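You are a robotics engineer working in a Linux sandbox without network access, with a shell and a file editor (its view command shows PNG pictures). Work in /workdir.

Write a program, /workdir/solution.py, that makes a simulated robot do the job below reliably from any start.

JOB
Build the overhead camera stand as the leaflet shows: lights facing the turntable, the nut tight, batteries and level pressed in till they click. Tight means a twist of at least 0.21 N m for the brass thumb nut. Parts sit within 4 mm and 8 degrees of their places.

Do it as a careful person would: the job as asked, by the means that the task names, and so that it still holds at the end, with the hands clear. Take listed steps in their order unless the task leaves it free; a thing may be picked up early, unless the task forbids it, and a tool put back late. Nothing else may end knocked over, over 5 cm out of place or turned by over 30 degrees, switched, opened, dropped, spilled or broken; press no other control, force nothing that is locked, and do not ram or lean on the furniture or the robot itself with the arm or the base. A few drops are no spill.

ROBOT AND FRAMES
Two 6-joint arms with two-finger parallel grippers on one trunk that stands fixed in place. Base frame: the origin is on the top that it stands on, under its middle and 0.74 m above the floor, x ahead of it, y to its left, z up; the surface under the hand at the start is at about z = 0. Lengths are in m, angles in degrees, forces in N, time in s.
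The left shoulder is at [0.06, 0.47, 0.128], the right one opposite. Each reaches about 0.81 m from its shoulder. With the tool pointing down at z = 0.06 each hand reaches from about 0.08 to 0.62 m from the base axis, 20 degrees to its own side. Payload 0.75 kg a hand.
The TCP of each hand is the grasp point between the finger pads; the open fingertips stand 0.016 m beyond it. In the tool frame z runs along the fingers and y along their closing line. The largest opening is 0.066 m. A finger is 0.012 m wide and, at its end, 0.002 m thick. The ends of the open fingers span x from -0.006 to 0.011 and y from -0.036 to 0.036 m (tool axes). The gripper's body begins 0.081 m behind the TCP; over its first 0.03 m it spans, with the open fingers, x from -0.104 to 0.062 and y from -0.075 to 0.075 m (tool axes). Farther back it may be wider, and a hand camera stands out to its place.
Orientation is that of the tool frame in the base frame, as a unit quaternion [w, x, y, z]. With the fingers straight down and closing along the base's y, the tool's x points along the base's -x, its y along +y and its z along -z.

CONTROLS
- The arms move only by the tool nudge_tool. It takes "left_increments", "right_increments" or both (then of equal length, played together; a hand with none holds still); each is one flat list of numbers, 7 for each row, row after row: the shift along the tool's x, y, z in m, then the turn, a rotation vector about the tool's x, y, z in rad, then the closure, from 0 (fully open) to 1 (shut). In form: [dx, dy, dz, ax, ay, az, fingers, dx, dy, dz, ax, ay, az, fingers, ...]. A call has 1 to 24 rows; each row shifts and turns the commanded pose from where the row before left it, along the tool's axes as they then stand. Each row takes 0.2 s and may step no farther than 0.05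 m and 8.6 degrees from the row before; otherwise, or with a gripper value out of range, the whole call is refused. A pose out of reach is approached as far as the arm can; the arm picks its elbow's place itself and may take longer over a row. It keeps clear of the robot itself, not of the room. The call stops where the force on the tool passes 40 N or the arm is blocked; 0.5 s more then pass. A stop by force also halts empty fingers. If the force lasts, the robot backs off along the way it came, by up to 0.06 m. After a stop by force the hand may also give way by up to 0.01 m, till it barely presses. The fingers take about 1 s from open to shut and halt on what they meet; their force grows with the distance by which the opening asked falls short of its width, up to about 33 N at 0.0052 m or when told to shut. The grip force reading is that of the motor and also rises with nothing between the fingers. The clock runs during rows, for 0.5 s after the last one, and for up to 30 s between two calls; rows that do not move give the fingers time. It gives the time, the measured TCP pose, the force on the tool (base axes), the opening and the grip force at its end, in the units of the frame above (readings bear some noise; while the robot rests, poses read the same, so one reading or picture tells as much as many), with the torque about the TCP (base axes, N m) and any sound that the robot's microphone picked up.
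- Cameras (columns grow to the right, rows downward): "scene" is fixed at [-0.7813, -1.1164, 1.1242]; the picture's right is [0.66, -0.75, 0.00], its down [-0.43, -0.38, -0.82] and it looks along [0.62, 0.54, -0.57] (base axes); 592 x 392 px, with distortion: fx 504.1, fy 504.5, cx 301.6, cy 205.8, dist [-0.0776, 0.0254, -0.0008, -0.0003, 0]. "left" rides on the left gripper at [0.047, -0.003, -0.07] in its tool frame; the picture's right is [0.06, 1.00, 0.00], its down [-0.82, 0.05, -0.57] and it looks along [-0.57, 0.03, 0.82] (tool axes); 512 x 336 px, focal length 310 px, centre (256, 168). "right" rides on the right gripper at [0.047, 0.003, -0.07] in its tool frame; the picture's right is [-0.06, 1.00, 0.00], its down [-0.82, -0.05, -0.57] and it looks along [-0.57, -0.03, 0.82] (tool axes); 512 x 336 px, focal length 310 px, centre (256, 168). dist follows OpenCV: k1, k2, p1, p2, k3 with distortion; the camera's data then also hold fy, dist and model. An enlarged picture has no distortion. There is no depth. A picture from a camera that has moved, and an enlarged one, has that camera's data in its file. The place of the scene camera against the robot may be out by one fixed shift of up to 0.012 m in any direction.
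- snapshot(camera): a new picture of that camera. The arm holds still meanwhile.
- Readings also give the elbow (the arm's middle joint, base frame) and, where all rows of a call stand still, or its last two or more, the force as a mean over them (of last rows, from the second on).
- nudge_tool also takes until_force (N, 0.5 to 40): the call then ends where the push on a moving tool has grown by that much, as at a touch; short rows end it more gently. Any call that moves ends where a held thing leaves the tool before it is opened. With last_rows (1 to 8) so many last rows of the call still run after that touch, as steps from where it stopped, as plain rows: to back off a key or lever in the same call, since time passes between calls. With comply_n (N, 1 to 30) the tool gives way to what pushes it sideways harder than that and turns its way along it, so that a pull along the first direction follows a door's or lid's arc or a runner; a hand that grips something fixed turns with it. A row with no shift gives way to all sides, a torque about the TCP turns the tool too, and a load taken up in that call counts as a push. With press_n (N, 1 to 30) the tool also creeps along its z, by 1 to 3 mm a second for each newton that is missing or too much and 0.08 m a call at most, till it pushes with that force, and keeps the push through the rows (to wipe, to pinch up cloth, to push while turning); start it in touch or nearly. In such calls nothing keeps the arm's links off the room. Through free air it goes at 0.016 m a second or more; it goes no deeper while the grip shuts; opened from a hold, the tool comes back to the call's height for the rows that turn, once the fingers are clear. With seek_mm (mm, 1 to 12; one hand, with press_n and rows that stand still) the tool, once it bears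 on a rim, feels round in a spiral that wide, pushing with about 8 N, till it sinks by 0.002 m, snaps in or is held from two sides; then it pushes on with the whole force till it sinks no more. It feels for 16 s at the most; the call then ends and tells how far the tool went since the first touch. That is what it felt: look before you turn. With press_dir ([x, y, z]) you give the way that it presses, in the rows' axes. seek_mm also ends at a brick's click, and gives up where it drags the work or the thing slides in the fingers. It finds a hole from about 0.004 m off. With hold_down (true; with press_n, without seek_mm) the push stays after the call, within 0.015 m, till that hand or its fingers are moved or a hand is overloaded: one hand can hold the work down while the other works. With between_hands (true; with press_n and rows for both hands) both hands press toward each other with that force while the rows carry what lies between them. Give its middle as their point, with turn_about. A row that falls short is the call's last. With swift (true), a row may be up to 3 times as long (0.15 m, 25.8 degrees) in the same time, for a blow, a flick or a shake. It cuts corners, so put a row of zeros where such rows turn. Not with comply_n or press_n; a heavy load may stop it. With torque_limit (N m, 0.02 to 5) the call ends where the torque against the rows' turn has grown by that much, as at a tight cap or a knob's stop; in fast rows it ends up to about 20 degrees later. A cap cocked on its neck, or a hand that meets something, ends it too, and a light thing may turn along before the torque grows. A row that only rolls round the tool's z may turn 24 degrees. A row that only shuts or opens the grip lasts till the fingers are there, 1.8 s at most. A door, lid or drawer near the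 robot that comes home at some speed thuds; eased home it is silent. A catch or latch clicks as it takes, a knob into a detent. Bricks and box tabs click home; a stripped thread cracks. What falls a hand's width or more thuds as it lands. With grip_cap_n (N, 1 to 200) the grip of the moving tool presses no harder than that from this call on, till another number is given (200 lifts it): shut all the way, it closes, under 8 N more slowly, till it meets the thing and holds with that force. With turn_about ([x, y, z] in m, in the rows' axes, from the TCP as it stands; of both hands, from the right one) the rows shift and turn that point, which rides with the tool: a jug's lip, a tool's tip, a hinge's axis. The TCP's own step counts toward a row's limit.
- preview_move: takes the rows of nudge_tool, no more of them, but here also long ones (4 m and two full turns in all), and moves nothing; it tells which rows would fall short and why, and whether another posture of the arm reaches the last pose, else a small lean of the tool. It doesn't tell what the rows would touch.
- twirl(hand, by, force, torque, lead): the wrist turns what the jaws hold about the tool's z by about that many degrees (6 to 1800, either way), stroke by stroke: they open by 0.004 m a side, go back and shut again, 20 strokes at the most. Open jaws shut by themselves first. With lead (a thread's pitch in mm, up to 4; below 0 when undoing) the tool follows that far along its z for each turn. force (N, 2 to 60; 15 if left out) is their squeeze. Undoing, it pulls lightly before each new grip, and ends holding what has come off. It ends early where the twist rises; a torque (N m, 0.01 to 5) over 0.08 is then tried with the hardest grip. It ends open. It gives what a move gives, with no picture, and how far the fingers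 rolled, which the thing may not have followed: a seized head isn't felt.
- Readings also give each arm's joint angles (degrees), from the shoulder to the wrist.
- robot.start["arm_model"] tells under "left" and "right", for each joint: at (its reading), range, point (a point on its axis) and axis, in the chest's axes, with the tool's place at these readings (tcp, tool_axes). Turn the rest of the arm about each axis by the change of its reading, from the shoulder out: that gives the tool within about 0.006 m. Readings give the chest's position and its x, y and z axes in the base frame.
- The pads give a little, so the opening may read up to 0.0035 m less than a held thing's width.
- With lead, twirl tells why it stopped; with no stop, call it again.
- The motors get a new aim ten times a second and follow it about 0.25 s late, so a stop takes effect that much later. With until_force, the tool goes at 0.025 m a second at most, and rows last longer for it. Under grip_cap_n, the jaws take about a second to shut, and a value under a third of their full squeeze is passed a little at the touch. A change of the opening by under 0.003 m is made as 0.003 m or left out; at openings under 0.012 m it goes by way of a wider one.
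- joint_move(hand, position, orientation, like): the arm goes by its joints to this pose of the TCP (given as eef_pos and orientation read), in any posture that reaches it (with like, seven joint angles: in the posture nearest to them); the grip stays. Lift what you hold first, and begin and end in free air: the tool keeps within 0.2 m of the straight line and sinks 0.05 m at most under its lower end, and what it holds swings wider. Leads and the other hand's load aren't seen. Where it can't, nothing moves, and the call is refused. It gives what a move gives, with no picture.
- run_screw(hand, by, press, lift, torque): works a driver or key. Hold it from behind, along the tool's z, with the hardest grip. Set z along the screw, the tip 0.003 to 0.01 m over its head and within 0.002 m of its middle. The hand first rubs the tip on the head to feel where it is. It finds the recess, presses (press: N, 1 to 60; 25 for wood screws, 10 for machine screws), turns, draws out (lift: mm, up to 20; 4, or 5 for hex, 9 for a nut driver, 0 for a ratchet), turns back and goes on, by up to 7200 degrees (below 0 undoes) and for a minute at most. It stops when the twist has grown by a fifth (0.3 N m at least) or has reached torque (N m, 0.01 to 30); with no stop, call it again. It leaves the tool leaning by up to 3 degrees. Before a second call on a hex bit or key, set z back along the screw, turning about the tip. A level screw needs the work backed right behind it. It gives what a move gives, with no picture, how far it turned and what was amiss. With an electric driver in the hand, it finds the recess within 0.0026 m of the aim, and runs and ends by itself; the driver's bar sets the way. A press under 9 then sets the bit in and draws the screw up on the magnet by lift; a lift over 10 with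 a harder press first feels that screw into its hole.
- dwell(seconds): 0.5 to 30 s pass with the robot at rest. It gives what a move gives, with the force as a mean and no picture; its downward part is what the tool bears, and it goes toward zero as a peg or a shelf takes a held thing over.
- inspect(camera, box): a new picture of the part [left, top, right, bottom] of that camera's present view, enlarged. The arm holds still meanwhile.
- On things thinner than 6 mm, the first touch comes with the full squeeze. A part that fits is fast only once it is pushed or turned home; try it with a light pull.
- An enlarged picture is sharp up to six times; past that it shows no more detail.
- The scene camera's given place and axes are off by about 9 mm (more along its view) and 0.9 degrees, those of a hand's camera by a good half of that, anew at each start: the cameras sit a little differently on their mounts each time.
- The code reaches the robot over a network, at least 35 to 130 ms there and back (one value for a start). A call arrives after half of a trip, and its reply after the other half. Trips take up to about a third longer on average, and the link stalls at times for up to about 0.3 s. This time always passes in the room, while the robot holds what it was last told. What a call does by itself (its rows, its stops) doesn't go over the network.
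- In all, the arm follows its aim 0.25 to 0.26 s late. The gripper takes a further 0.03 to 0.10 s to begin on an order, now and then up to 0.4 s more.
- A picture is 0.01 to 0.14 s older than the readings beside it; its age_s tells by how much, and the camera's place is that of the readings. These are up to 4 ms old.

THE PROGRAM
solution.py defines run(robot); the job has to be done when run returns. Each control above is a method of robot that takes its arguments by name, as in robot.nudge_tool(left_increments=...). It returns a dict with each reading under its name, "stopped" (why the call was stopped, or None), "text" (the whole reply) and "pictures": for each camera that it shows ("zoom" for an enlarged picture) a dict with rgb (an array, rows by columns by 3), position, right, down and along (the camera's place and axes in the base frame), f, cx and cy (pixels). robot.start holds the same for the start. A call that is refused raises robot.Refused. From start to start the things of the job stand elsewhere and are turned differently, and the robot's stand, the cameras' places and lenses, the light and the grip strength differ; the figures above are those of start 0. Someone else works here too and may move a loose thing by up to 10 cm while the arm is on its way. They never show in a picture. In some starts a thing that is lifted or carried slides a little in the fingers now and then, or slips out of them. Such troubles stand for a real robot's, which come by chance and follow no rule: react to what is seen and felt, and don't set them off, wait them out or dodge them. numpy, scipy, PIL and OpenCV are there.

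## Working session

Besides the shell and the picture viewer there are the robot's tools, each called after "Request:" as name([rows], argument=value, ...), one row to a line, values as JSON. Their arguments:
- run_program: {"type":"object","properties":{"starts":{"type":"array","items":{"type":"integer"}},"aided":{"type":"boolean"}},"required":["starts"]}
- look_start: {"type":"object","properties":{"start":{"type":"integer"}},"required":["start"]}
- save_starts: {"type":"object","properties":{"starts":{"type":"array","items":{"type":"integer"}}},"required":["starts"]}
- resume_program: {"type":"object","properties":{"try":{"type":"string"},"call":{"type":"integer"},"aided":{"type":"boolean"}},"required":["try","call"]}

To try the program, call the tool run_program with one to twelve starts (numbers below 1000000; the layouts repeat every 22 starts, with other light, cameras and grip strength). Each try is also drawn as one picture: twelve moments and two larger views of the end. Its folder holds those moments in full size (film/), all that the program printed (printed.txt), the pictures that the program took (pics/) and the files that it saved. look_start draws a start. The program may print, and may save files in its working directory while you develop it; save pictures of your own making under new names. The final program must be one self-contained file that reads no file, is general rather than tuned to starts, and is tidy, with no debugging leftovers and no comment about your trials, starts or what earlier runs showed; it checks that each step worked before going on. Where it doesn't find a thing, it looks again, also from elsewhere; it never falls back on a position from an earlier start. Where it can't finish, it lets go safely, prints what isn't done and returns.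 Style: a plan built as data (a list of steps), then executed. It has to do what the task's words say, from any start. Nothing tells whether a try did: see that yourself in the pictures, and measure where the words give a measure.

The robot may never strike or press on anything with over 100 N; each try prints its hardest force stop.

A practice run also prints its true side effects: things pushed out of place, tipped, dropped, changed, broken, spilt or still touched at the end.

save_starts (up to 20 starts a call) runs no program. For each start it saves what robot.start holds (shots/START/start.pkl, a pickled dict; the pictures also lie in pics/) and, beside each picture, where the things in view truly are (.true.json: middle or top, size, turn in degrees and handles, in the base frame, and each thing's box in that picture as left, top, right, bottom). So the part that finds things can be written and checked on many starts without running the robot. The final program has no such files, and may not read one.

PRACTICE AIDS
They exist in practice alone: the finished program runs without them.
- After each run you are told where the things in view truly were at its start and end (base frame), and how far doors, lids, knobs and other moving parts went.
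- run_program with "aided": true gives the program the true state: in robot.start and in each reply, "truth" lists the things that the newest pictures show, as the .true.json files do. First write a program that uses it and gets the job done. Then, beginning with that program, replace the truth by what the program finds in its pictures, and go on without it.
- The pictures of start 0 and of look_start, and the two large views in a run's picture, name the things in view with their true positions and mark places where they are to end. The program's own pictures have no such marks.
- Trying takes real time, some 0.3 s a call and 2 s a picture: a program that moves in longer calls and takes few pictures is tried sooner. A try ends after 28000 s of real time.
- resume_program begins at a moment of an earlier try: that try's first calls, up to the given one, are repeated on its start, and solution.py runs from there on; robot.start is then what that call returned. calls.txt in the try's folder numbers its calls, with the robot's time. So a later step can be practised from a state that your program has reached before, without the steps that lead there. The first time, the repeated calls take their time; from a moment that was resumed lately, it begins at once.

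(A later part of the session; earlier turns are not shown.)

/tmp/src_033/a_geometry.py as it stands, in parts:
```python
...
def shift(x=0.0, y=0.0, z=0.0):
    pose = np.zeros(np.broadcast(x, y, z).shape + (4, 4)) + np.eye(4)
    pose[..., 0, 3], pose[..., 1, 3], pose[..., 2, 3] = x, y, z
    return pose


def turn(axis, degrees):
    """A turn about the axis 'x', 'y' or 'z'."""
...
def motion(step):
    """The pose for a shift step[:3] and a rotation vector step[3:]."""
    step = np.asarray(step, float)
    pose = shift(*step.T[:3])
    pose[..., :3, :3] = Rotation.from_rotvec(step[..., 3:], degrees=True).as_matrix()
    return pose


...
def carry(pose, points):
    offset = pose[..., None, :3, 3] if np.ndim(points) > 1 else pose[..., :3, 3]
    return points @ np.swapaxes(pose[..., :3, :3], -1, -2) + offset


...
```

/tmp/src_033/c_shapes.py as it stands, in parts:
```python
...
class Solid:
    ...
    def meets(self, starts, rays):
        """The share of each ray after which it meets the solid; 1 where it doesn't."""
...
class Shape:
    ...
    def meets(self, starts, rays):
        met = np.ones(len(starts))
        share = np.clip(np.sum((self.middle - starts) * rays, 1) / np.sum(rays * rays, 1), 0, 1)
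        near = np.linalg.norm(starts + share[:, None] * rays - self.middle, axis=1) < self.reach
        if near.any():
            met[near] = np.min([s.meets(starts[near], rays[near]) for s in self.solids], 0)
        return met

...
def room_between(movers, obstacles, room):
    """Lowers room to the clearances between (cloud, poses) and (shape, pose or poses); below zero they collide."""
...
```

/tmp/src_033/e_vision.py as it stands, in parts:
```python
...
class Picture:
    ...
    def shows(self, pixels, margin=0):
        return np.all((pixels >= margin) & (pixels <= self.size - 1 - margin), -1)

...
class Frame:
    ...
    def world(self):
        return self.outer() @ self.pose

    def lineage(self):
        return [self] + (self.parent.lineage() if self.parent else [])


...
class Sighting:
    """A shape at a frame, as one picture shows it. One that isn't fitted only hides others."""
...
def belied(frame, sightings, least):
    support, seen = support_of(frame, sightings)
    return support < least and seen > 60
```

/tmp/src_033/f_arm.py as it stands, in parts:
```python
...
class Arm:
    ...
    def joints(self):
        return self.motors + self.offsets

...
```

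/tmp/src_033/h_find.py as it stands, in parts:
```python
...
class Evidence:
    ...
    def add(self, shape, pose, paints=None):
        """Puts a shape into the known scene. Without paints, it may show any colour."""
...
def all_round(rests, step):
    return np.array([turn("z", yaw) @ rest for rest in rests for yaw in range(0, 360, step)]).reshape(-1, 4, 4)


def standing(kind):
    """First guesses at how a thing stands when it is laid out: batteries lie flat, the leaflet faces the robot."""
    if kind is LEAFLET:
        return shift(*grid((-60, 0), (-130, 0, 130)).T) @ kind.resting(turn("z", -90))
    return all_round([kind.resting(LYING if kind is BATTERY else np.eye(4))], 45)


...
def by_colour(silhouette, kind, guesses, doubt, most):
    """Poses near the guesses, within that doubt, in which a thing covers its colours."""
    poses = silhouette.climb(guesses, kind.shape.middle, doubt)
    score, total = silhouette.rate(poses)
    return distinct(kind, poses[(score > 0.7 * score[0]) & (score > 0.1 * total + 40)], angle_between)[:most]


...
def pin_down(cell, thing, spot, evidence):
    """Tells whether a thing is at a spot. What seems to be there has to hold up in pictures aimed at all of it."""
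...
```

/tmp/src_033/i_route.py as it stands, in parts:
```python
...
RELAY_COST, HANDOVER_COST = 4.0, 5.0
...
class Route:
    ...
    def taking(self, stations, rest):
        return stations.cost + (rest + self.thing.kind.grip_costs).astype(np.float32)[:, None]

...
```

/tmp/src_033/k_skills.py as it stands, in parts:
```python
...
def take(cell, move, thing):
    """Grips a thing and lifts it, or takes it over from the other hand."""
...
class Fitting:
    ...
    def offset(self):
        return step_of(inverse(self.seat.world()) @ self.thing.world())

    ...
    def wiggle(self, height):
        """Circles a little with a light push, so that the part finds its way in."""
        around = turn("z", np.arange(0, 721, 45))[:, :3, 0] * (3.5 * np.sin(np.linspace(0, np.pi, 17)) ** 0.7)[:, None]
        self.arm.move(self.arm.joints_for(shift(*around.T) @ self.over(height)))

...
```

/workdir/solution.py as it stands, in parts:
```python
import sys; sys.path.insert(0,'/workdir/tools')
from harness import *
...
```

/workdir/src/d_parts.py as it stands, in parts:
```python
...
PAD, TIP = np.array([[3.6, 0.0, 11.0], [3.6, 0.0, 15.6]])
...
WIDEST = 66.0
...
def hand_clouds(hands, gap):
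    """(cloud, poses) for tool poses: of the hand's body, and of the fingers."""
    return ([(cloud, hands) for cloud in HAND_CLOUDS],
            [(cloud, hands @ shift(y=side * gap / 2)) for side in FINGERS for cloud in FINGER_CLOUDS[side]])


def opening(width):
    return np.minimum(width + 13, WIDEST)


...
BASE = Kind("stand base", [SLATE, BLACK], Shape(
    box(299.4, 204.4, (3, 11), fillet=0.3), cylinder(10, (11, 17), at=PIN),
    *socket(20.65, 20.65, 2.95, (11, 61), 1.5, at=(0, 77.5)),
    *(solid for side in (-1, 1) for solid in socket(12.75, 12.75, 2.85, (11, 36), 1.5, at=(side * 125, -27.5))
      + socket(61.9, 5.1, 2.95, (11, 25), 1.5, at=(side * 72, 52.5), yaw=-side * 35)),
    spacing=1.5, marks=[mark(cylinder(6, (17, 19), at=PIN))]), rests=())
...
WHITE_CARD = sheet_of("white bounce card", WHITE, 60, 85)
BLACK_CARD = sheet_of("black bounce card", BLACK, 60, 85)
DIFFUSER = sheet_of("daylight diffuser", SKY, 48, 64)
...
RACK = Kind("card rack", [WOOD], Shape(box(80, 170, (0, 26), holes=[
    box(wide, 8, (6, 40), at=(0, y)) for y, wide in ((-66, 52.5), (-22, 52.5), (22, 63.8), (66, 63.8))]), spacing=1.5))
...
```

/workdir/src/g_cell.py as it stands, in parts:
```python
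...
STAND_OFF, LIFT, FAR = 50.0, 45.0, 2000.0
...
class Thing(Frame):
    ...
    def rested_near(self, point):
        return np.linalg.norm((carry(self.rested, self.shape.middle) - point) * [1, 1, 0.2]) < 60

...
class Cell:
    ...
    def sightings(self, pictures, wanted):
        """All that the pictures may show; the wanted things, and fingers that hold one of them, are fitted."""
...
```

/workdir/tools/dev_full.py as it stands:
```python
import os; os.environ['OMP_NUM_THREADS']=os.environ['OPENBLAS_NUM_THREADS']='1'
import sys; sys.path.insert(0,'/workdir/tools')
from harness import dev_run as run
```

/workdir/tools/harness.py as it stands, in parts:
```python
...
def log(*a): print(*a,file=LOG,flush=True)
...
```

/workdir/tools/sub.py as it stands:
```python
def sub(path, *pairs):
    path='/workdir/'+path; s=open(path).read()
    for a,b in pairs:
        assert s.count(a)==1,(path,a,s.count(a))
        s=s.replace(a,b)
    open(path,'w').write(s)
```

View /workdir/start0/pics/000_scene.png

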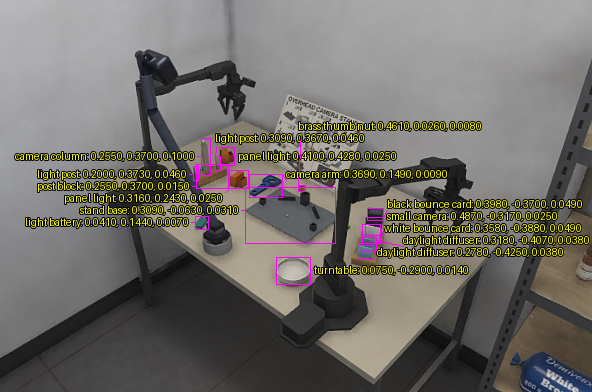

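```bash
cd /workdir; cat tools/build.py; cat src/head.txt; awk 'length>120{print FILENAME":"FNR": "$0}' src/*.py
```

```text
"""concatenate src/*.py into solution.py"""
import glob
head=open('/workdir/src/head.txt').read()
open('/workdir/solution.py','w').write(head+'\n\n'.join(open(f).read() for f in sorted(glob.glob('/workdir/src/[a-z]_*.py'))))
"""Builds the overhead camera stand. Lengths are in mm, angles in degrees."""
src/d_parts.py:80:             room = room_between(sum(hand_clouds(poses, opening(widths)), []), [(shape, np.eye(4))], np.full(len(holds), 6.0))
src/d_parts.py:81:             self.grips, self.widths, self.grip_costs = poses[room > 1], widths[room > 1], (costs + (6 - room) / 15)[room > 1]
src/e_vision.py:168:         weight = trace.weight * clear * np.where(trace.outline, 1, 1.5 / tolerance) / (1 + (offset / tolerance) ** 2) ** 2
src/g_cell.py:89:         found += [(thing.shape, thing.world()) for thing in self.things if thing is not arm.held and thing not in without]
src/g_cell.py:105:         """The corners of a free way through joint space, or None. From its ends on it gains room by slope for a degree."""
src/g_cell.py:234:         return [(worth[k], arm, joints[eye[k], roll[k]]) for k in np.argsort(-worth)[[0, 1, 3, 6, 10, 20][:len(eye) // 4]]]
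src/h_find.py:8:     return sum(np.exp(-0.5 * np.sum(((tones - mean) / width) ** 2, -1)) / (15.7 * np.prod(width)) for mean, width in paints)
src/h_find.py:25:         small = np.log(cv2.resize(picture.rgb.astype(np.float32), None, fx=0.5, fy=0.5, interpolation=cv2.INTER_AREA) + 10)
src/h_find.py:26:         self.tones = (small @ [[1 / 3, 1, -0.5], [1 / 3, 0, 1], [1 / 3, -1, -0.5]] - picture.arm.table_tone).astype(np.float32)
src/h_find.py:67:         return (row, column), self.picture.shows(pixels) & (ahead[..., 2] > 10) & (ahead[..., 2] < self.depth[row, column] + 6)
src/h_find.py:79:             fall = np.minimum(fall, FAR * thing.shape.meets(carry(back, points), np.tile(-FAR * back[:3, 2], (len(points), 1))))
src/h_find.py:92:     inside = np.all(np.abs(points[..., :2] - np.mean(np.reshape(cell.table, (2, 2)), 1)) < np.diff(cell.table)[::2] / 2 - 20, -1)
src/h_find.py:163:                np.linalg.norm((carry(pose, middle) - carry(other, middle))) > 6 + kind.shape.reach / 5 for other in kept):
src/h_find.py:236:     for turns, off in ((aligned.reshape(-1, 4, 4).repeat(8, 0), wide / 4), (motion(rng.normal(0, 200, (9000, 6)) * [0, 0, 0, 1, 1, 1]), wide)):
src/h_find.py:303:     poses = by_colour(silhouette, kind, np.concatenate([shift(*spot[:2], z) @ guesses for z in floors]), (wide, wide, 0, 0, 0, 16), 6)
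src/h_find.py:323:     return any(locate(cell, thing, evidence, spot, standing(thing.kind), need) for need in (0.78, 0.64) for spot in likely)
src/h_find.py:379:     if not evidence and thing.rested_near(centre) and pin_down(cell, thing, carry(thing.rested, shape.middle), evidence):
src/i_route.py:50:             for up, back, width in ((0, 0, 0), (0, STAND_OFF / 2, 0), (0, STAND_OFF, WIDEST), (self.lift / 2, 0, 0), (self.lift, 0, 0)):
src/i_route.py:132:         by_table = self.table.cost.min(2) + self.taking(self.table, rest).min((1, 2, 3), keepdims=True)[:, 0] + RELAY_COST
src/j_survey.py:45:         sightings = [Sighting(picture, shape, frame, frame is guess) for shape, frame in picture.bodies + [(BASE.shape, guess)]]
src/j_survey.py:104: STOCK = [(RACK, [(kind, shift(0, y, 6)) for kind, y in ((DIFFUSER, -66), (DIFFUSER, -22), (WHITE_CARD, 22), (BLACK_CARD, 66))]),
src/k_skills.py:17:     poor = [each for thing in things if belied(thing, sightings, 0.65) for each in thing.lineage()[::-1] if each in wanted]
src/k_skills.py:198:             if self.arm.clicks > clicks or offset[2] < self.mouth - min(2.5, self.mouth / 4) and np.linalg.norm(offset[:2]) < 2:
src/m_mend.py:5: PUSHING = all_round(DOWN @ np.array([*turn("y", [0, 20, -20, 40, -40, 55, -55]), *turn("x", [22, -22])]), 30) @ shift(*-TIP)
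src/m_mend.py:45:     hands = hands[room_between(sum(hand_clouds(hands, 0), []), [(thing.shape, thing.world())], np.full(len(hands), 3.0)) > 1]
src/m_mend.py:59:     """(cost, arm, hand's first pose, way, length) for the pushes that are open; they cost less where a hand can take the thing afterwards."""
src/q_run.py:21:             spare = [thing for thing in self.cell.things if thing.kind is step.kind and thing not in self.parts.values()]
```

```bash
cd /workdir; cat src/j_survey.py
```

```text
# ---------------------------------------------------------------- calibration of the arms on the stand's base


def fit_mount(arm, pictures):
    """Finds where the camera sits on the hand from the outlines of the open fingers."""
    mount, sightings = Frame(arm.mount, spread((6, 6, 9, 0.7, 0.7, 0.7))), []
    for picture in map(copy, pictures):
        picture.eye = mount
        sightings += [Sighting(picture, shape, Frame(frame.pose)) for shape, frame in picture.bodies[:2]]
    search(mount, sightings, 700)
    refine(sightings)
    arm.mount = mount.pose
    return mount.cov


def calibration_postures(cell, arm, target, count=7):
    """High postures that look at the target and differ as much as they can."""
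    around, height, distance, roll = np.random.default_rng(0).uniform([0, 43, 330, 0], [360, 88, 560, 360], (4000, 4)).T
    hands = (shift(*target) @ turn("z", around) @ turn("y", -90 - height) @ shift(z=-distance)
             @ turn("z", roll) @ turn("x", -12) @ inverse(arm.mount))
    joints, points = arm.kinematics.solve(hands), carry(hands, np.vstack([LOWEST_POINTS, PAD]))
    joints = joints[(arm.leeway(joints) > 10) & (np.abs(joints[:, 3]) < 60) & (points[..., 2].min(1) > 320)
                    & (points[..., 0].min(1) > 80) & (points[..., 0].max(1) < 540)]
    joints = joints[cell.room(arm, joints, WIDEST, cell.obstacles(arm, alone=True), enough=45) > 44]
    scaled = joints * [1, 1, 1, 0.7, 1, 0.25]
    chosen = [np.argmin(np.linalg.norm((joints - arm.joints()) * JOINT_WEIGHTS, axis=1))]
    while len(chosen) < count:
        chosen.append(np.argmax(np.linalg.norm(scaled[:, None] - scaled[chosen], axis=-1).min(1)))
    return sorted(joints[chosen], key=lambda posture: abs(posture[5] - arm.joints()[5]))


def guess_base(cell, picture):
    """Poses of the base, either way round, that cover its colour in a picture."""
    silhouette = Silhouette([cell.base], [Evidence(cell, picture, cell.things)])
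    poses = shift(*cell.base.middle()[:2]) @ turn("z", np.arange(0, 180, 30))
    pose = silhouette.climb(poses, BASE.shape.middle, (50, 50, 0, 0, 0, 16))[0]
    return [Frame(pose @ turn("z", flip), spread((10, 10, 22, 3, 3, 5))) for flip in (0, 180)]


def sight_base(picture, guesses):
    """Fits each guess at the base to a picture. Gives the best one, or None if the picture bears out none."""
    picture.eye.parent.anchor(picture.eye.parent.pose)
    supports = []
    for guess in guesses:
        sightings = [Sighting(picture, shape, frame, frame is guess) for shape, frame in picture.bodies + [(BASE.shape, guess)]]
        search(guess, sightings, 900)
        refine(sightings)
        support, seen = support_of(guess, sightings)
        supports.append(support * (seen > 500))
    return guesses[np.argmax(supports)] if max(supports) > 0.66 else None


def calibrate(cell, mount_doubts):
    """Finds the joints' offsets, the cameras' mounts and the base's pose that explain views of the base best."""
    base, mounts = cell.base, [arm.mount for arm in cell.arms]
    mount_weights = [np.linalg.inv(np.linalg.cholesky(cov + spread([0.3] * 3 + [0.2] * 3))) for cov in mount_doubts]
    values, fixes = np.zeros(28), []

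    def unpack(values):
        return values[:12].reshape(2, 6), values[12:24].reshape(2, 6), shift(*values[24:27]) @ turn("z", values[27])

    def misfit(values):
        offsets, slips, pose = unpack(values)
        errors = [offsets.ravel() / 2.5, values[26:27], *map(np.dot, mount_weights, slips)]
        for k, motors, seen, weight in fixes:
            eye = cell.arms[k].kinematics.forward(motors + offsets[k]) @ mounts[k] @ motion(slips[k])
            errors.append(weight @ step_of(inverse(eye @ seen) @ pose))
        return np.concatenate(errors)

    for k, arm in enumerate(cell.arms):
        found = 0
        for posture in calibration_postures(cell, arm, base.middle()):
            way = cell.way(arm, posture)
            if way is None:
                continue
            cell.travel_alone(arm, posture, way)
            picture = cell.shoot(arm, base.middle(), 430 if found else 680)
            eye, doubt = picture.eye.world(), np.repeat([12, 2.5], 3) / (1 + 0.6 * min(found, 2))
            guesses = [Frame(base.pose, spread(doubt, inverse(base.pose) @ eye))] if fixes else []
            fix = sight_base(picture, guesses + ([] if found else guess_base(cell, picture)))
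            if not fix:
                continue
            if not fixes:
                values[24:] = *fix.pose[:2, 3], 0, heading(fix.pose)
            cov = fix.cov + spread([0.4] * 3 + [0.07] * 3, inverse(fix.pose) @ eye)
            fixes.append((k, arm.motors, inverse(eye) @ fix.pose, np.linalg.inv(np.linalg.cholesky(cov))))
            found, values = found + 1, least_squares(misfit, values, loss="soft_l1").x
            offsets, slips, base.pose = unpack(values)
            for each, offset, mount, slip in zip(cell.arms, offsets, mounts, slips):
                each.goal = each.goal + offset - each.offsets
                each.offsets, each.mount = offset, mount @ motion(slip)
                each.frame.anchor(each.kinematics.forward(each.joints()), HAND_DOUBT)
        if found < 3:
            raise Failure(f"the {arm.hand} camera doesn't make out the base")
        cell.travel(arm, PARKED)
    base.lie_at(base.pose, (1, 1, 0.2, 0.05, 0.05, 0.3))


# ---------------------------------------------------------------- the first look round

LOOKOUT = np.array([0.0, -15, 75, 0, 85, 168])
UNEXPLORED = Kind("unexplored space", [], Shape(box(600, 2400, (0, 280), at=(560, 0)), spacing=500))
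IN_HOLDER = (1, 1, 0.3, 1.5, 1.5, 2)
STOCK = [(RACK, [(kind, shift(0, y, 6)) for kind, y in ((DIFFUSER, -66), (DIFFUSER, -22), (WHITE_CARD, 22), (BLACK_CARD, 66))]),
         (BLOCK, [(kind, shift(x, 0, 6)) for kind, x in ((POST, -55), (COLUMN, 0), (POST, 55))]),
         *((kind, []) for kind in (TURNTABLE, BRACKET, LIGHT, LIGHT, BATTERY, BATTERY, CAMERA, NUT, LEVEL))]


def look_round(cell, arm, waists):
    """Pictures from high over the table, one for each angle of the waist."""
    pictures = []
    arm.move([LOOKOUT + [30, 0, 0, 0, 0, -168], LOOKOUT + [30, 0, 0, 0, 0, 0]])
    for waist in waists:
        arm.move([LOOKOUT + [waist, 0, 0, 0, 0, 0]])
        arm.learn(0.4)
        pictures.append(cell.shoot(arm))
    arm.move([LOOKOUT + [30, 0, 0, 0, 0, 0], LOOKOUT + [30, 0, 0, 0, 0, -168], PARKED])
    return pictures


def balance(cell, arm, pictures):
    """Learns the table's colour, as an arm's camera shows it, from the most common colour in front of the robot."""
    points, tones = np.c_[grid(range(0, 450, 8), range(-500, 500, 8)), np.zeros(57 * 125)], []
    for evidence in (Evidence(cell, picture) for picture in pictures):
        pixels, shown = evidence.at(points)
        tones += list(evidence.tones[pixels][shown])
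    tones = np.array(tones)
    middle = np.median(tones, 0)
    for width in (0.15, 0.07, 0.04):
        middle = np.median(tones[np.linalg.norm((tones - middle)[:, 1:], axis=1) < width], 0)
    arm.table_tone = arm.table_tone + middle


def find_table(cell, pictures):
    """Finds how far the table's colour reaches round the robot."""
    cell.set_table(-400, 1000, -1100, 1100)
    points, votes = table_points(cell, 10, 0), -0.02
    for evidence in (Evidence(cell, picture) for picture in pictures):
        pixels, shown = evidence.at(points)
        votes = votes + shown * np.where(likelihood(evidence.tones[pixels], [BEIGE]) > 3, 1, -0.5)
    votes, edges = np.clip(votes, -0.5, 1), []
    for profile, places in ((votes[:, 60:160].sum(1), points[:, 0, 0]), (votes[50:90].sum(0), points[0, :, 1])):
        sums = np.cumsum(profile)
        edges += [places[np.argmin(sums[:len(sums) // 2])] + 5, places[np.argmax(sums)] + 5]
    cell.set_table(*edges)


def spot_base(cell, pictures):
    """Where the base's colour shows most in pictures from arms that aren't calibrated yet, or None."""
    return next(spots(cell, BASE, [Evidence(cell, picture) for picture in pictures], PLATE_TOP), None)


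def take_stock(cell, pictures):
    """Finds the leaflet and all the parts; what the pictures don't show is searched for afterwards."""
    evidence, unseen = [Evidence(cell, picture) for picture in pictures], []
    for kind, contents in [(LEAFLET, [])] + STOCK:
        thing = Thing(kind, NOWHERE)
        cell.things += [thing] + [Thing(each, pose, spread(IN_HOLDER), thing) for each, pose in contents]
        if locate_standing(cell, thing, evidence):
            for each, member in product(evidence, cell.family(thing)):
                each.explain(member)
        else:
            unseen.append(thing)
    for thing in unseen:
        find(cell, thing, cell.base.middle(), 450, evidence)
        for each, member in product(evidence, cell.family(thing)):
            each.explain(member)


def survey(cell):
    """Calibrates both arms and finds the table and all that is on it."""
    for arm in cell.arms:
        arm.move([arm.motors + [0, -14, 0, 0, 0, 0]])
        arm.reset_aim(PARKED)
    pictures, mount_doubts = [], []
    for arm in cell.arms:
        own = look_round(cell, arm, (30, 3, 57, 84, 110))
        mount_doubts.append(fit_mount(arm, own[:3]))
        for picture in own:
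            picture.eye.anchor(arm.mount, None, picture.eye.parent)
        balance(cell, arm, own)
        pictures += own
    find_table(cell, pictures)
    spot = spot_base(cell, pictures)
    if spot is None:
        spot = spot_base(cell, [picture for arm in cell.arms for picture in look_round(cell, arm, (44, 70, 97))])
    if spot is None:
        raise Failure("the stand's base is nowhere to be seen")
    cell.base, cell.things = Thing(BASE, shift(*spot[:2])), [Thing(UNEXPLORED, np.eye(4))]
    calibrate(cell, mount_doubts)
    cell.base.built, cell.things = True, [cell.base]
    for picture in pictures:
        arm, hand = picture.arm, picture.eye.parent
        hand.anchor(arm.kinematics.forward(arm.kinematics.solve(hand.expected) + arm.offsets), HAND_DOUBT)
        picture.eye.anchor(arm.mount, None, hand)
    find_table(cell, pictures)
    take_stock(cell, pictures)
```

```bash
cd /workdir; sed -n '76,83p' src/d_parts.py; sed -n '166,169p' src/e_vision.py; for r in 6,8 24,27 63,67 76,80 89,93 158,165 232,238 300,304 320,323 377,381; do echo "-- $r"; sed -n ${r}p src/h_find.py; done
```

```text
        points = shape.edges.point
        self.cloud = Cloud(points[np.unique(np.round(points / 8), axis=0, return_index=True)[1]], 3)
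        if holds:
            poses, widths, costs = map(np.array, zip(*holds))
            room = room_between(sum(hand_clouds(poses, opening(widths)), []), [(shape, np.eye(4))], np.full(len(holds), 6.0))
            self.grips, self.widths, self.grip_costs = poses[room > 1], widths[room > 1], (costs + (6 - room) / 15)[room > 1]

    def resting(self, rotation):
        """Inverse variances of the matches; the points of one edge count for little more than one."""
        trace = self.trace
        weight = trace.weight * clear * np.where(trace.outline, 1, 1.5 / tolerance) / (1 + (offset / tolerance) ** 2) ** 2
        length = np.bincount(trace.line, trace.length)[trace.line]
-- 6,8

def likelihood(tones, paints):
    return sum(np.exp(-0.5 * np.sum(((tones - mean) / width) ** 2, -1)) / (15.7 * np.prod(width)) for mean, width in paints)
-- 24,27
        self.picture, self.eye = picture, picture.eye.world()
        small = np.log(cv2.resize(picture.rgb.astype(np.float32), None, fx=0.5, fy=0.5, interpolation=cv2.INTER_AREA) + 10)
        self.tones = (small @ [[1 / 3, 1, -0.5], [1 / 3, 0, 1], [1 / 3, -1, -0.5]] - picture.arm.table_tone).astype(np.float32)
        self.depth, self.known = np.full((2, *small.shape[:2]), [[[FAR]], [[1e9]]], np.float32)
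-- 63,67
    def lookup(self, ahead):
        """For points in the camera's frame: their pixels, and whether they are in sight."""
        pixels = self.picture.project(ahead)
        column, row = np.moveaxis((np.clip(pixels, 0, self.picture.size - 2) / 2 + 0.25).astype(int), -1, 0)
        return (row, column), self.picture.shows(pixels) & (ahead[..., 2] > 10) & (ahead[..., 2] < self.depth[row, column] + 6)
-- 76,80
    for thing in cell.things:
        if thing not in without:
            back = inverse(thing.world())
            fall = np.minimum(fall, FAR * thing.shape.meets(carry(back, points), np.tile(-FAR * back[:3, 2], (len(points), 1))))
    return fall
-- 89,93

def in_the_open(cell, points):
    """Which points lie well within the table's edges, and not behind the leaflet."""
    inside = np.all(np.abs(points[..., :2] - np.mean(np.reshape(cell.table, (2, 2)), 1)) < np.diff(cell.table)[::2] / 2 - 20, -1)
    for thing in cell.things:
-- 158,165
def distinct(kind, poses, angle):
    """Leaves out the poses that are, by place and the given measure of angle, much the same as an earlier one."""
    kept, middle = [], kind.shape.middle
    for pose in poses:
        if all(angle(pose @ kind.twins, other).min() > 20 or
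               np.linalg.norm((carry(pose, middle) - carry(other, middle))) > 6 + kind.shape.reach / 5 for other in kept):
            kept.append(pose)
    return kept
-- 232,238
def anyhow(kind, silhouette, lump, wide):
    """Promising first guesses at how a thing lies that has tumbled: along the axes of its lump, or turned at random."""
    rng, shape, guesses = np.random.default_rng(0), kind.shape, []
    aligned = turn("x", np.arange(0, 360, 15))[:, None] @ all_round(FACES_DOWN, 90)
    for turns, off in ((aligned.reshape(-1, 4, 4).repeat(8, 0), wide / 4), (motion(rng.normal(0, 200, (9000, 6)) * [0, 0, 0, 1, 1, 1]), wide)):
        poses = shift(*rng.normal(0, off, (3, len(turns)))) @ lump @ turns @ shift(*-shape.middle)
        poses = poses[carry(poses, shape.corners)[..., 2].min(1) > -8]
-- 300,304
    trials = Trials(cell, thing, evidence, spot, need, 20 if tumbled else 4)
    silhouette, size = trials.silhouette, shape.high - shape.low
    floors = [0, spot[2] - SPOT_HEIGHT] if tumbled and spot[2] > SPOT_HEIGHT + 6 else [0]
    poses = by_colour(silhouette, kind, np.concatenate([shift(*spot[:2], z) @ guesses for z in floors]), (wide, wide, 0, 0, 0, 16), 6)
    doubt = spread((1.5 + shape.reach / 40,) * 2 + (0.3, 0.3, 0.3, 4), shift(*shape.middle))
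-- 320,323
def locate_standing(cell, thing, evidence):
    """Looks through the evidence for a thing as it is laid out. Tells whether it was found."""
    likely = list(islice(spots(cell, thing.kind, evidence, min(thing.shape.middle[2], 15)), 4))
    return any(locate(cell, thing, evidence, spot, standing(thing.kind), need) for need in (0.78, 0.64) for spot in likely)
-- 377,381
    """Searches the table for a thing, outward from centre, and measures from close by how it lies."""
    shape, evidence, tried = thing.shape, list(evidence), []
    if not evidence and thing.rested_near(centre) and pin_down(cell, thing, carry(thing.rested, shape.middle), evidence):
        return
    for attempt in range(28):
```

```bash
cd /workdir; export OMP_NUM_THREADS=1; cat > /tmp/e4.py <<'E'
import sys; sys.path.insert(0,'/workdir/tools')
from sub import sub
sub('src/d_parts.py',("""            room = room_between(sum(hand_clouds(poses, opening(widths)), []), [(shape, np.eye(4))], np.full(len(holds), 6.0))
            self.grips, self.widths, self.grip_costs = poses[room > 1], widths[room > 1], (costs + (6 - room) / 15)[room > 1]
""","""            hands = sum(hand_clouds(poses, opening(widths)), [])
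            room = room_between(hands, [(shape, np.eye(4))], np.full(len(holds), 6.0))
            self.grips, self.widths = poses[room > 1], widths[room > 1]
            self.grip_costs = (costs + (6 - room) / 15)[room > 1]
"""))
sub('src/e_vision.py',("""        weight = trace.weight * clear * np.where(trace.outline, 1, 1.5 / tolerance) / (1 + (offset / tolerance) ** 2) ** 2
""","""        weight = trace.weight * clear * np.where(trace.outline, 1, 1.5 / tolerance)
        weight = weight / (1 + (offset / tolerance) ** 2) ** 2
"""))
sub('src/g_cell.py',("""        found += [(thing.shape, thing.world()) for thing in self.things if thing is not arm.held and thing not in without]
""","""        found += [(thing.shape, thing.world()) for thing in self.things if thing not in (arm.held, *without)]
"""),
('''"""The corners of a free way through joint space, or None. From its ends on it gains room by slope for a degree."""''',
 '''"""The corners of a free way through joint space, or None. Near its ends it gains room by slope a degree."""'''),
("""        return [(worth[k], arm, joints[eye[k], roll[k]]) for k in np.argsort(-worth)[[0, 1, 3, 6, 10, 20][:len(eye) // 4]]]
""","""        picks = np.argsort(-worth)[[0, 1, 3, 6, 10, 20][:len(eye) // 4]]
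        return [(worth[k], arm, joints[eye[k], roll[k]]) for k in picks]
"""))
sub('src/h_find.py',("""/ (15.7 * np.prod(width)) for mean, width in paints)""","""/ (15.7 * np.prod(width))
               for mean, width in paints)"""),
("""        small = np.log(cv2.resize(picture.rgb.astype(np.float32), None, fx=0.5, fy=0.5, interpolation=cv2.INTER_AREA) + 10)
        self.tones = (small @ [[1 / 3, 1, -0.5], [1 / 3, 0, 1], [1 / 3, -1, -0.5]] - picture.arm.table_tone).astype(np.float32)
""","""        small = cv2.resize(picture.rgb.astype(np.float32), None, fx=0.5, fy=0.5, interpolation=cv2.INTER_AREA)
        tones = np.log(small + 10) @ [[1 / 3, 1, -0.5], [1 / 3, 0, 1], [1 / 3, -1, -0.5]]
        self.tones = (tones - picture.arm.table_tone).astype(np.float32)
"""),
("""        return (row, column), self.picture.shows(pixels) & (ahead[..., 2] > 10) & (ahead[..., 2] < self.depth[row, column] + 6)
""","""        depth = ahead[..., 2]
        return (row, column), self.picture.shows(pixels) & (depth > 10) & (depth < self.depth[row, column] + 6)
"""),
("""            fall = np.minimum(fall, FAR * thing.shape.meets(carry(back, points), np.tile(-FAR * back[:3, 2], (len(points), 1))))
""","""            down = np.tile(-FAR * back[:3, 2], (len(points), 1))
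            fall = np.minimum(fall, FAR * thing.shape.meets(carry(back, points), down))
"""),
("""    inside = np.all(np.abs(points[..., :2] - np.mean(np.reshape(cell.table, (2, 2)), 1)) < np.diff(cell.table)[::2] / 2 - 20, -1)
""","""    low, high = np.reshape(cell.table, (2, 2)).T
    inside = np.all((points[..., :2] > low + 20) & (points[..., :2] < high - 20), -1)
"""),
("""    kept, middle = [], kind.shape.middle
""","""    kept, middle, apart = [], kind.shape.middle, 6 + kind.shape.reach / 5
"""),
("""               np.linalg.norm((carry(pose, middle) - carry(other, middle))) > 6 + kind.shape.reach / 5 for other in kept):
""","""               np.linalg.norm(carry(pose, middle) - carry(other, middle)) > apart for other in kept):
"""),
("""    for turns, off in ((aligned.reshape(-1, 4, 4).repeat(8, 0), wide / 4), (motion(rng.normal(0, 200, (9000, 6)) * [0, 0, 0, 1, 1, 1]), wide)):
""","""    at_random = motion(rng.normal(0, 200, (9000, 6)) * [0, 0, 0, 1, 1, 1])
    for turns, off in ((aligned.reshape(-1, 4, 4).repeat(8, 0), wide / 4), (at_random, wide)):
"""),
("""    poses = by_colour(silhouette, kind, np.concatenate([shift(*spot[:2], z) @ guesses for z in floors]), (wide, wide, 0, 0, 0, 16), 6)
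""","""    poses = np.concatenate([shift(*spot[:2], z) @ guesses for z in floors])
    poses = by_colour(silhouette, kind, poses, (wide, wide, 0, 0, 0, 16), 6)
"""),
("""standing(thing.kind), need) for need in (0.78, 0.64) for spot in likely)""","""standing(thing.kind), need)
               for need in (0.78, 0.64) for spot in likely)"""),
("""    if not evidence and thing.rested_near(centre) and pin_down(cell, thing, carry(thing.rested, shape.middle), evidence):
""","""    last_place = carry(thing.rested, shape.middle)
    if not evidence and thing.rested_near(centre) and pin_down(cell, thing, last_place, evidence):
"""))
sub('src/i_route.py',("""            for up, back, width in ((0, 0, 0), (0, STAND_OFF / 2, 0), (0, STAND_OFF, WIDEST), (self.lift / 2, 0, 0), (self.lift, 0, 0)):
""","""            for up, back, width in ((0, 0, 0), (0, STAND_OFF / 2, 0), (0, STAND_OFF, WIDEST),
                                    (self.lift / 2, 0, 0), (self.lift, 0, 0)):
"""),
("""        by_table = self.table.cost.min(2) + self.taking(self.table, rest).min((1, 2, 3), keepdims=True)[:, 0] + RELAY_COST
""","""        taking_up = self.taking(self.table, rest).min((1, 2, 3))
        by_table = self.table.cost.min(2) + taking_up[:, None, None] + RELAY_COST
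"""))
sub('src/j_survey.py',("""        sightings = [Sighting(picture, shape, frame, frame is guess) for shape, frame in picture.bodies + [(BASE.shape, guess)]]
""","""        sightings = [Sighting(picture, shape, frame, False) for shape, frame in picture.bodies]
        sightings.append(Sighting(picture, BASE.shape, guess))
"""),
("""STOCK = [(RACK, [(kind, shift(0, y, 6)) for kind, y in ((DIFFUSER, -66), (DIFFUSER, -22), (WHITE_CARD, 22), (BLACK_CARD, 66))]),
""","""STOCK = [(RACK, [(kind, shift(0, y, 6))
                 for kind, y in ((DIFFUSER, -66), (DIFFUSER, -22), (WHITE_CARD, 22), (BLACK_CARD, 66))]),
"""))
sub('src/k_skills.py',("""    poor = [each for thing in things if belied(thing, sightings, 0.65) for each in thing.lineage()[::-1] if each in wanted]
""","""    poor = [each for thing in things if belied(thing, sightings, 0.65)
            for each in thing.lineage()[::-1] if each in wanted]
"""),
("""            if self.arm.clicks > clicks or offset[2] < self.mouth - min(2.5, self.mouth / 4) and np.linalg.norm(offset[:2]) < 2:
""","""            sunk = offset[2] < self.mouth - min(2.5, self.mouth / 4) and np.linalg.norm(offset[:2]) < 2
            if sunk or self.arm.clicks > clicks:
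"""))
sub('src/m_mend.py',("""PUSHING = all_round(DOWN @ np.array([*turn("y", [0, 20, -20, 40, -40, 55, -55]), *turn("x", [22, -22])]), 30) @ shift(*-TIP)
""","""PUSHING_TILTS = np.array([*turn("y", [0, 20, -20, 40, -40, 55, -55]), *turn("x", [22, -22])])
PUSHING = all_round(DOWN @ PUSHING_TILTS, 30) @ shift(*-TIP)
"""),
("""    hands = hands[room_between(sum(hand_clouds(hands, 0), []), [(thing.shape, thing.world())], np.full(len(hands), 3.0)) > 1]
""","""    room = room_between(sum(hand_clouds(hands, 0), []), [(thing.shape, thing.world())], np.full(len(hands), 3.0))
    hands = hands[room > 1]
"""),
('''"""(cost, arm, hand's first pose, way, length) for the pushes that are open; they cost less where a hand can take the thing afterwards."""''',
 '''"""(cost, arm, hand's first pose, way, length) for open pushes; cheap ones leave the thing easy to take."""'''))
sub('src/q_run.py',("""            spare = [thing for thing in self.cell.things if thing.kind is step.kind and thing not in self.parts.values()]
""","""            spare = [each for each in self.cell.things if each.kind is step.kind and each not in self.parts.values()]
"""))
E
python3 /tmp/e4.py; grep -n -A3 '^class Sighting' -A8 src/e_vision.py | head -14; awk 'length>120{print FILENAME":"FNR}' src/*.py; python3 tools/build.py; python3 -c "
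import time; t=time.time(); import solution; print('ok',time.time()-t)"; head -22 solution.py; python3 - <<'E'
import ast,re
src=open('/workdir/solution.py').read(); tree=ast.parse(src)
names=set()
for n in ast.walk(tree):
    if isinstance(n,(ast.FunctionDef,ast.ClassDef)): names.add(n.name)
for n in tree.body:
    if isinstance(n,ast.Assign):
        for t in n.targets:
            for x in ast.walk(t):
                if isinstance(x,ast.Name): names.add(x.id)
    if isinstance(n,(ast.Import,ast.ImportFrom)):
        for a in n.names: names.add(a.asname or a.name)
print('unused',[n for n in names if len(re.findall(r'\b'+n+r'\b',src))<2])
for f in ast.walk(tree):
    if isinstance(f,ast.FunctionDef):
        st={x.id for x in ast.walk(f) if isinstance(x,ast.Name) and isinstance(x.ctx,ast.Store)}|{a.arg for a in f.args.args}; ld={x.id for x in ast.walk(f) if isinstance(x,ast.Name) and isinstance(x.ctx,ast.Load)}
        if st-ld-{'_','self'}: print(f.name,st-ld-{'_','self'})
E
```

```text
85:class Sighting:
86-    """A shape at a frame, as one picture shows it. One that isn't fitted only hides others."""
87-
88-    def __init__(self, picture, shape, frame, fitted=True):
89-        self.picture, self.shape, self.frame, self.fitted = picture, shape, frame, fitted
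90-        self.trace, self.support, self.seen = None, 0.0, 0.0
91-
92-    def pose(self):
93-        return inverse(self.picture.eye.world()) @ self.frame.world()
ok 0.8997271060943604
"""Builds the overhead camera stand. Lengths are in mm, angles in degrees."""
from collections import Counter, namedtuple
from copy import copy
from functools import cached_property
from itertools import islice, product

import cv2
import numpy as np
from scipy.ndimage import label
from scipy.optimize import least_squares
from scipy.sparse.csgraph import dijkstra
from scipy.spatial import cKDTree
from scipy.spatial.transform import Rotation

# ---------------------------------------------------------------- rigid motions (mm, degrees)

DEG = np.pi / 180
UP = np.array([0.0, 0.0, 1.0])


def unit(v):
    return v / np.maximum(np.linalg.norm(v, axis=-1, keepdims=True), 1e-12)
unused []
pin_down {'evidence'}
```

```bash
cd /workdir; cp tools/dev_full.py solution.py; cp -r src /tmp/src_035
df -h /workdir | tail -1
```

```text
/dev/vda        252G   14G   68G  17% /
```

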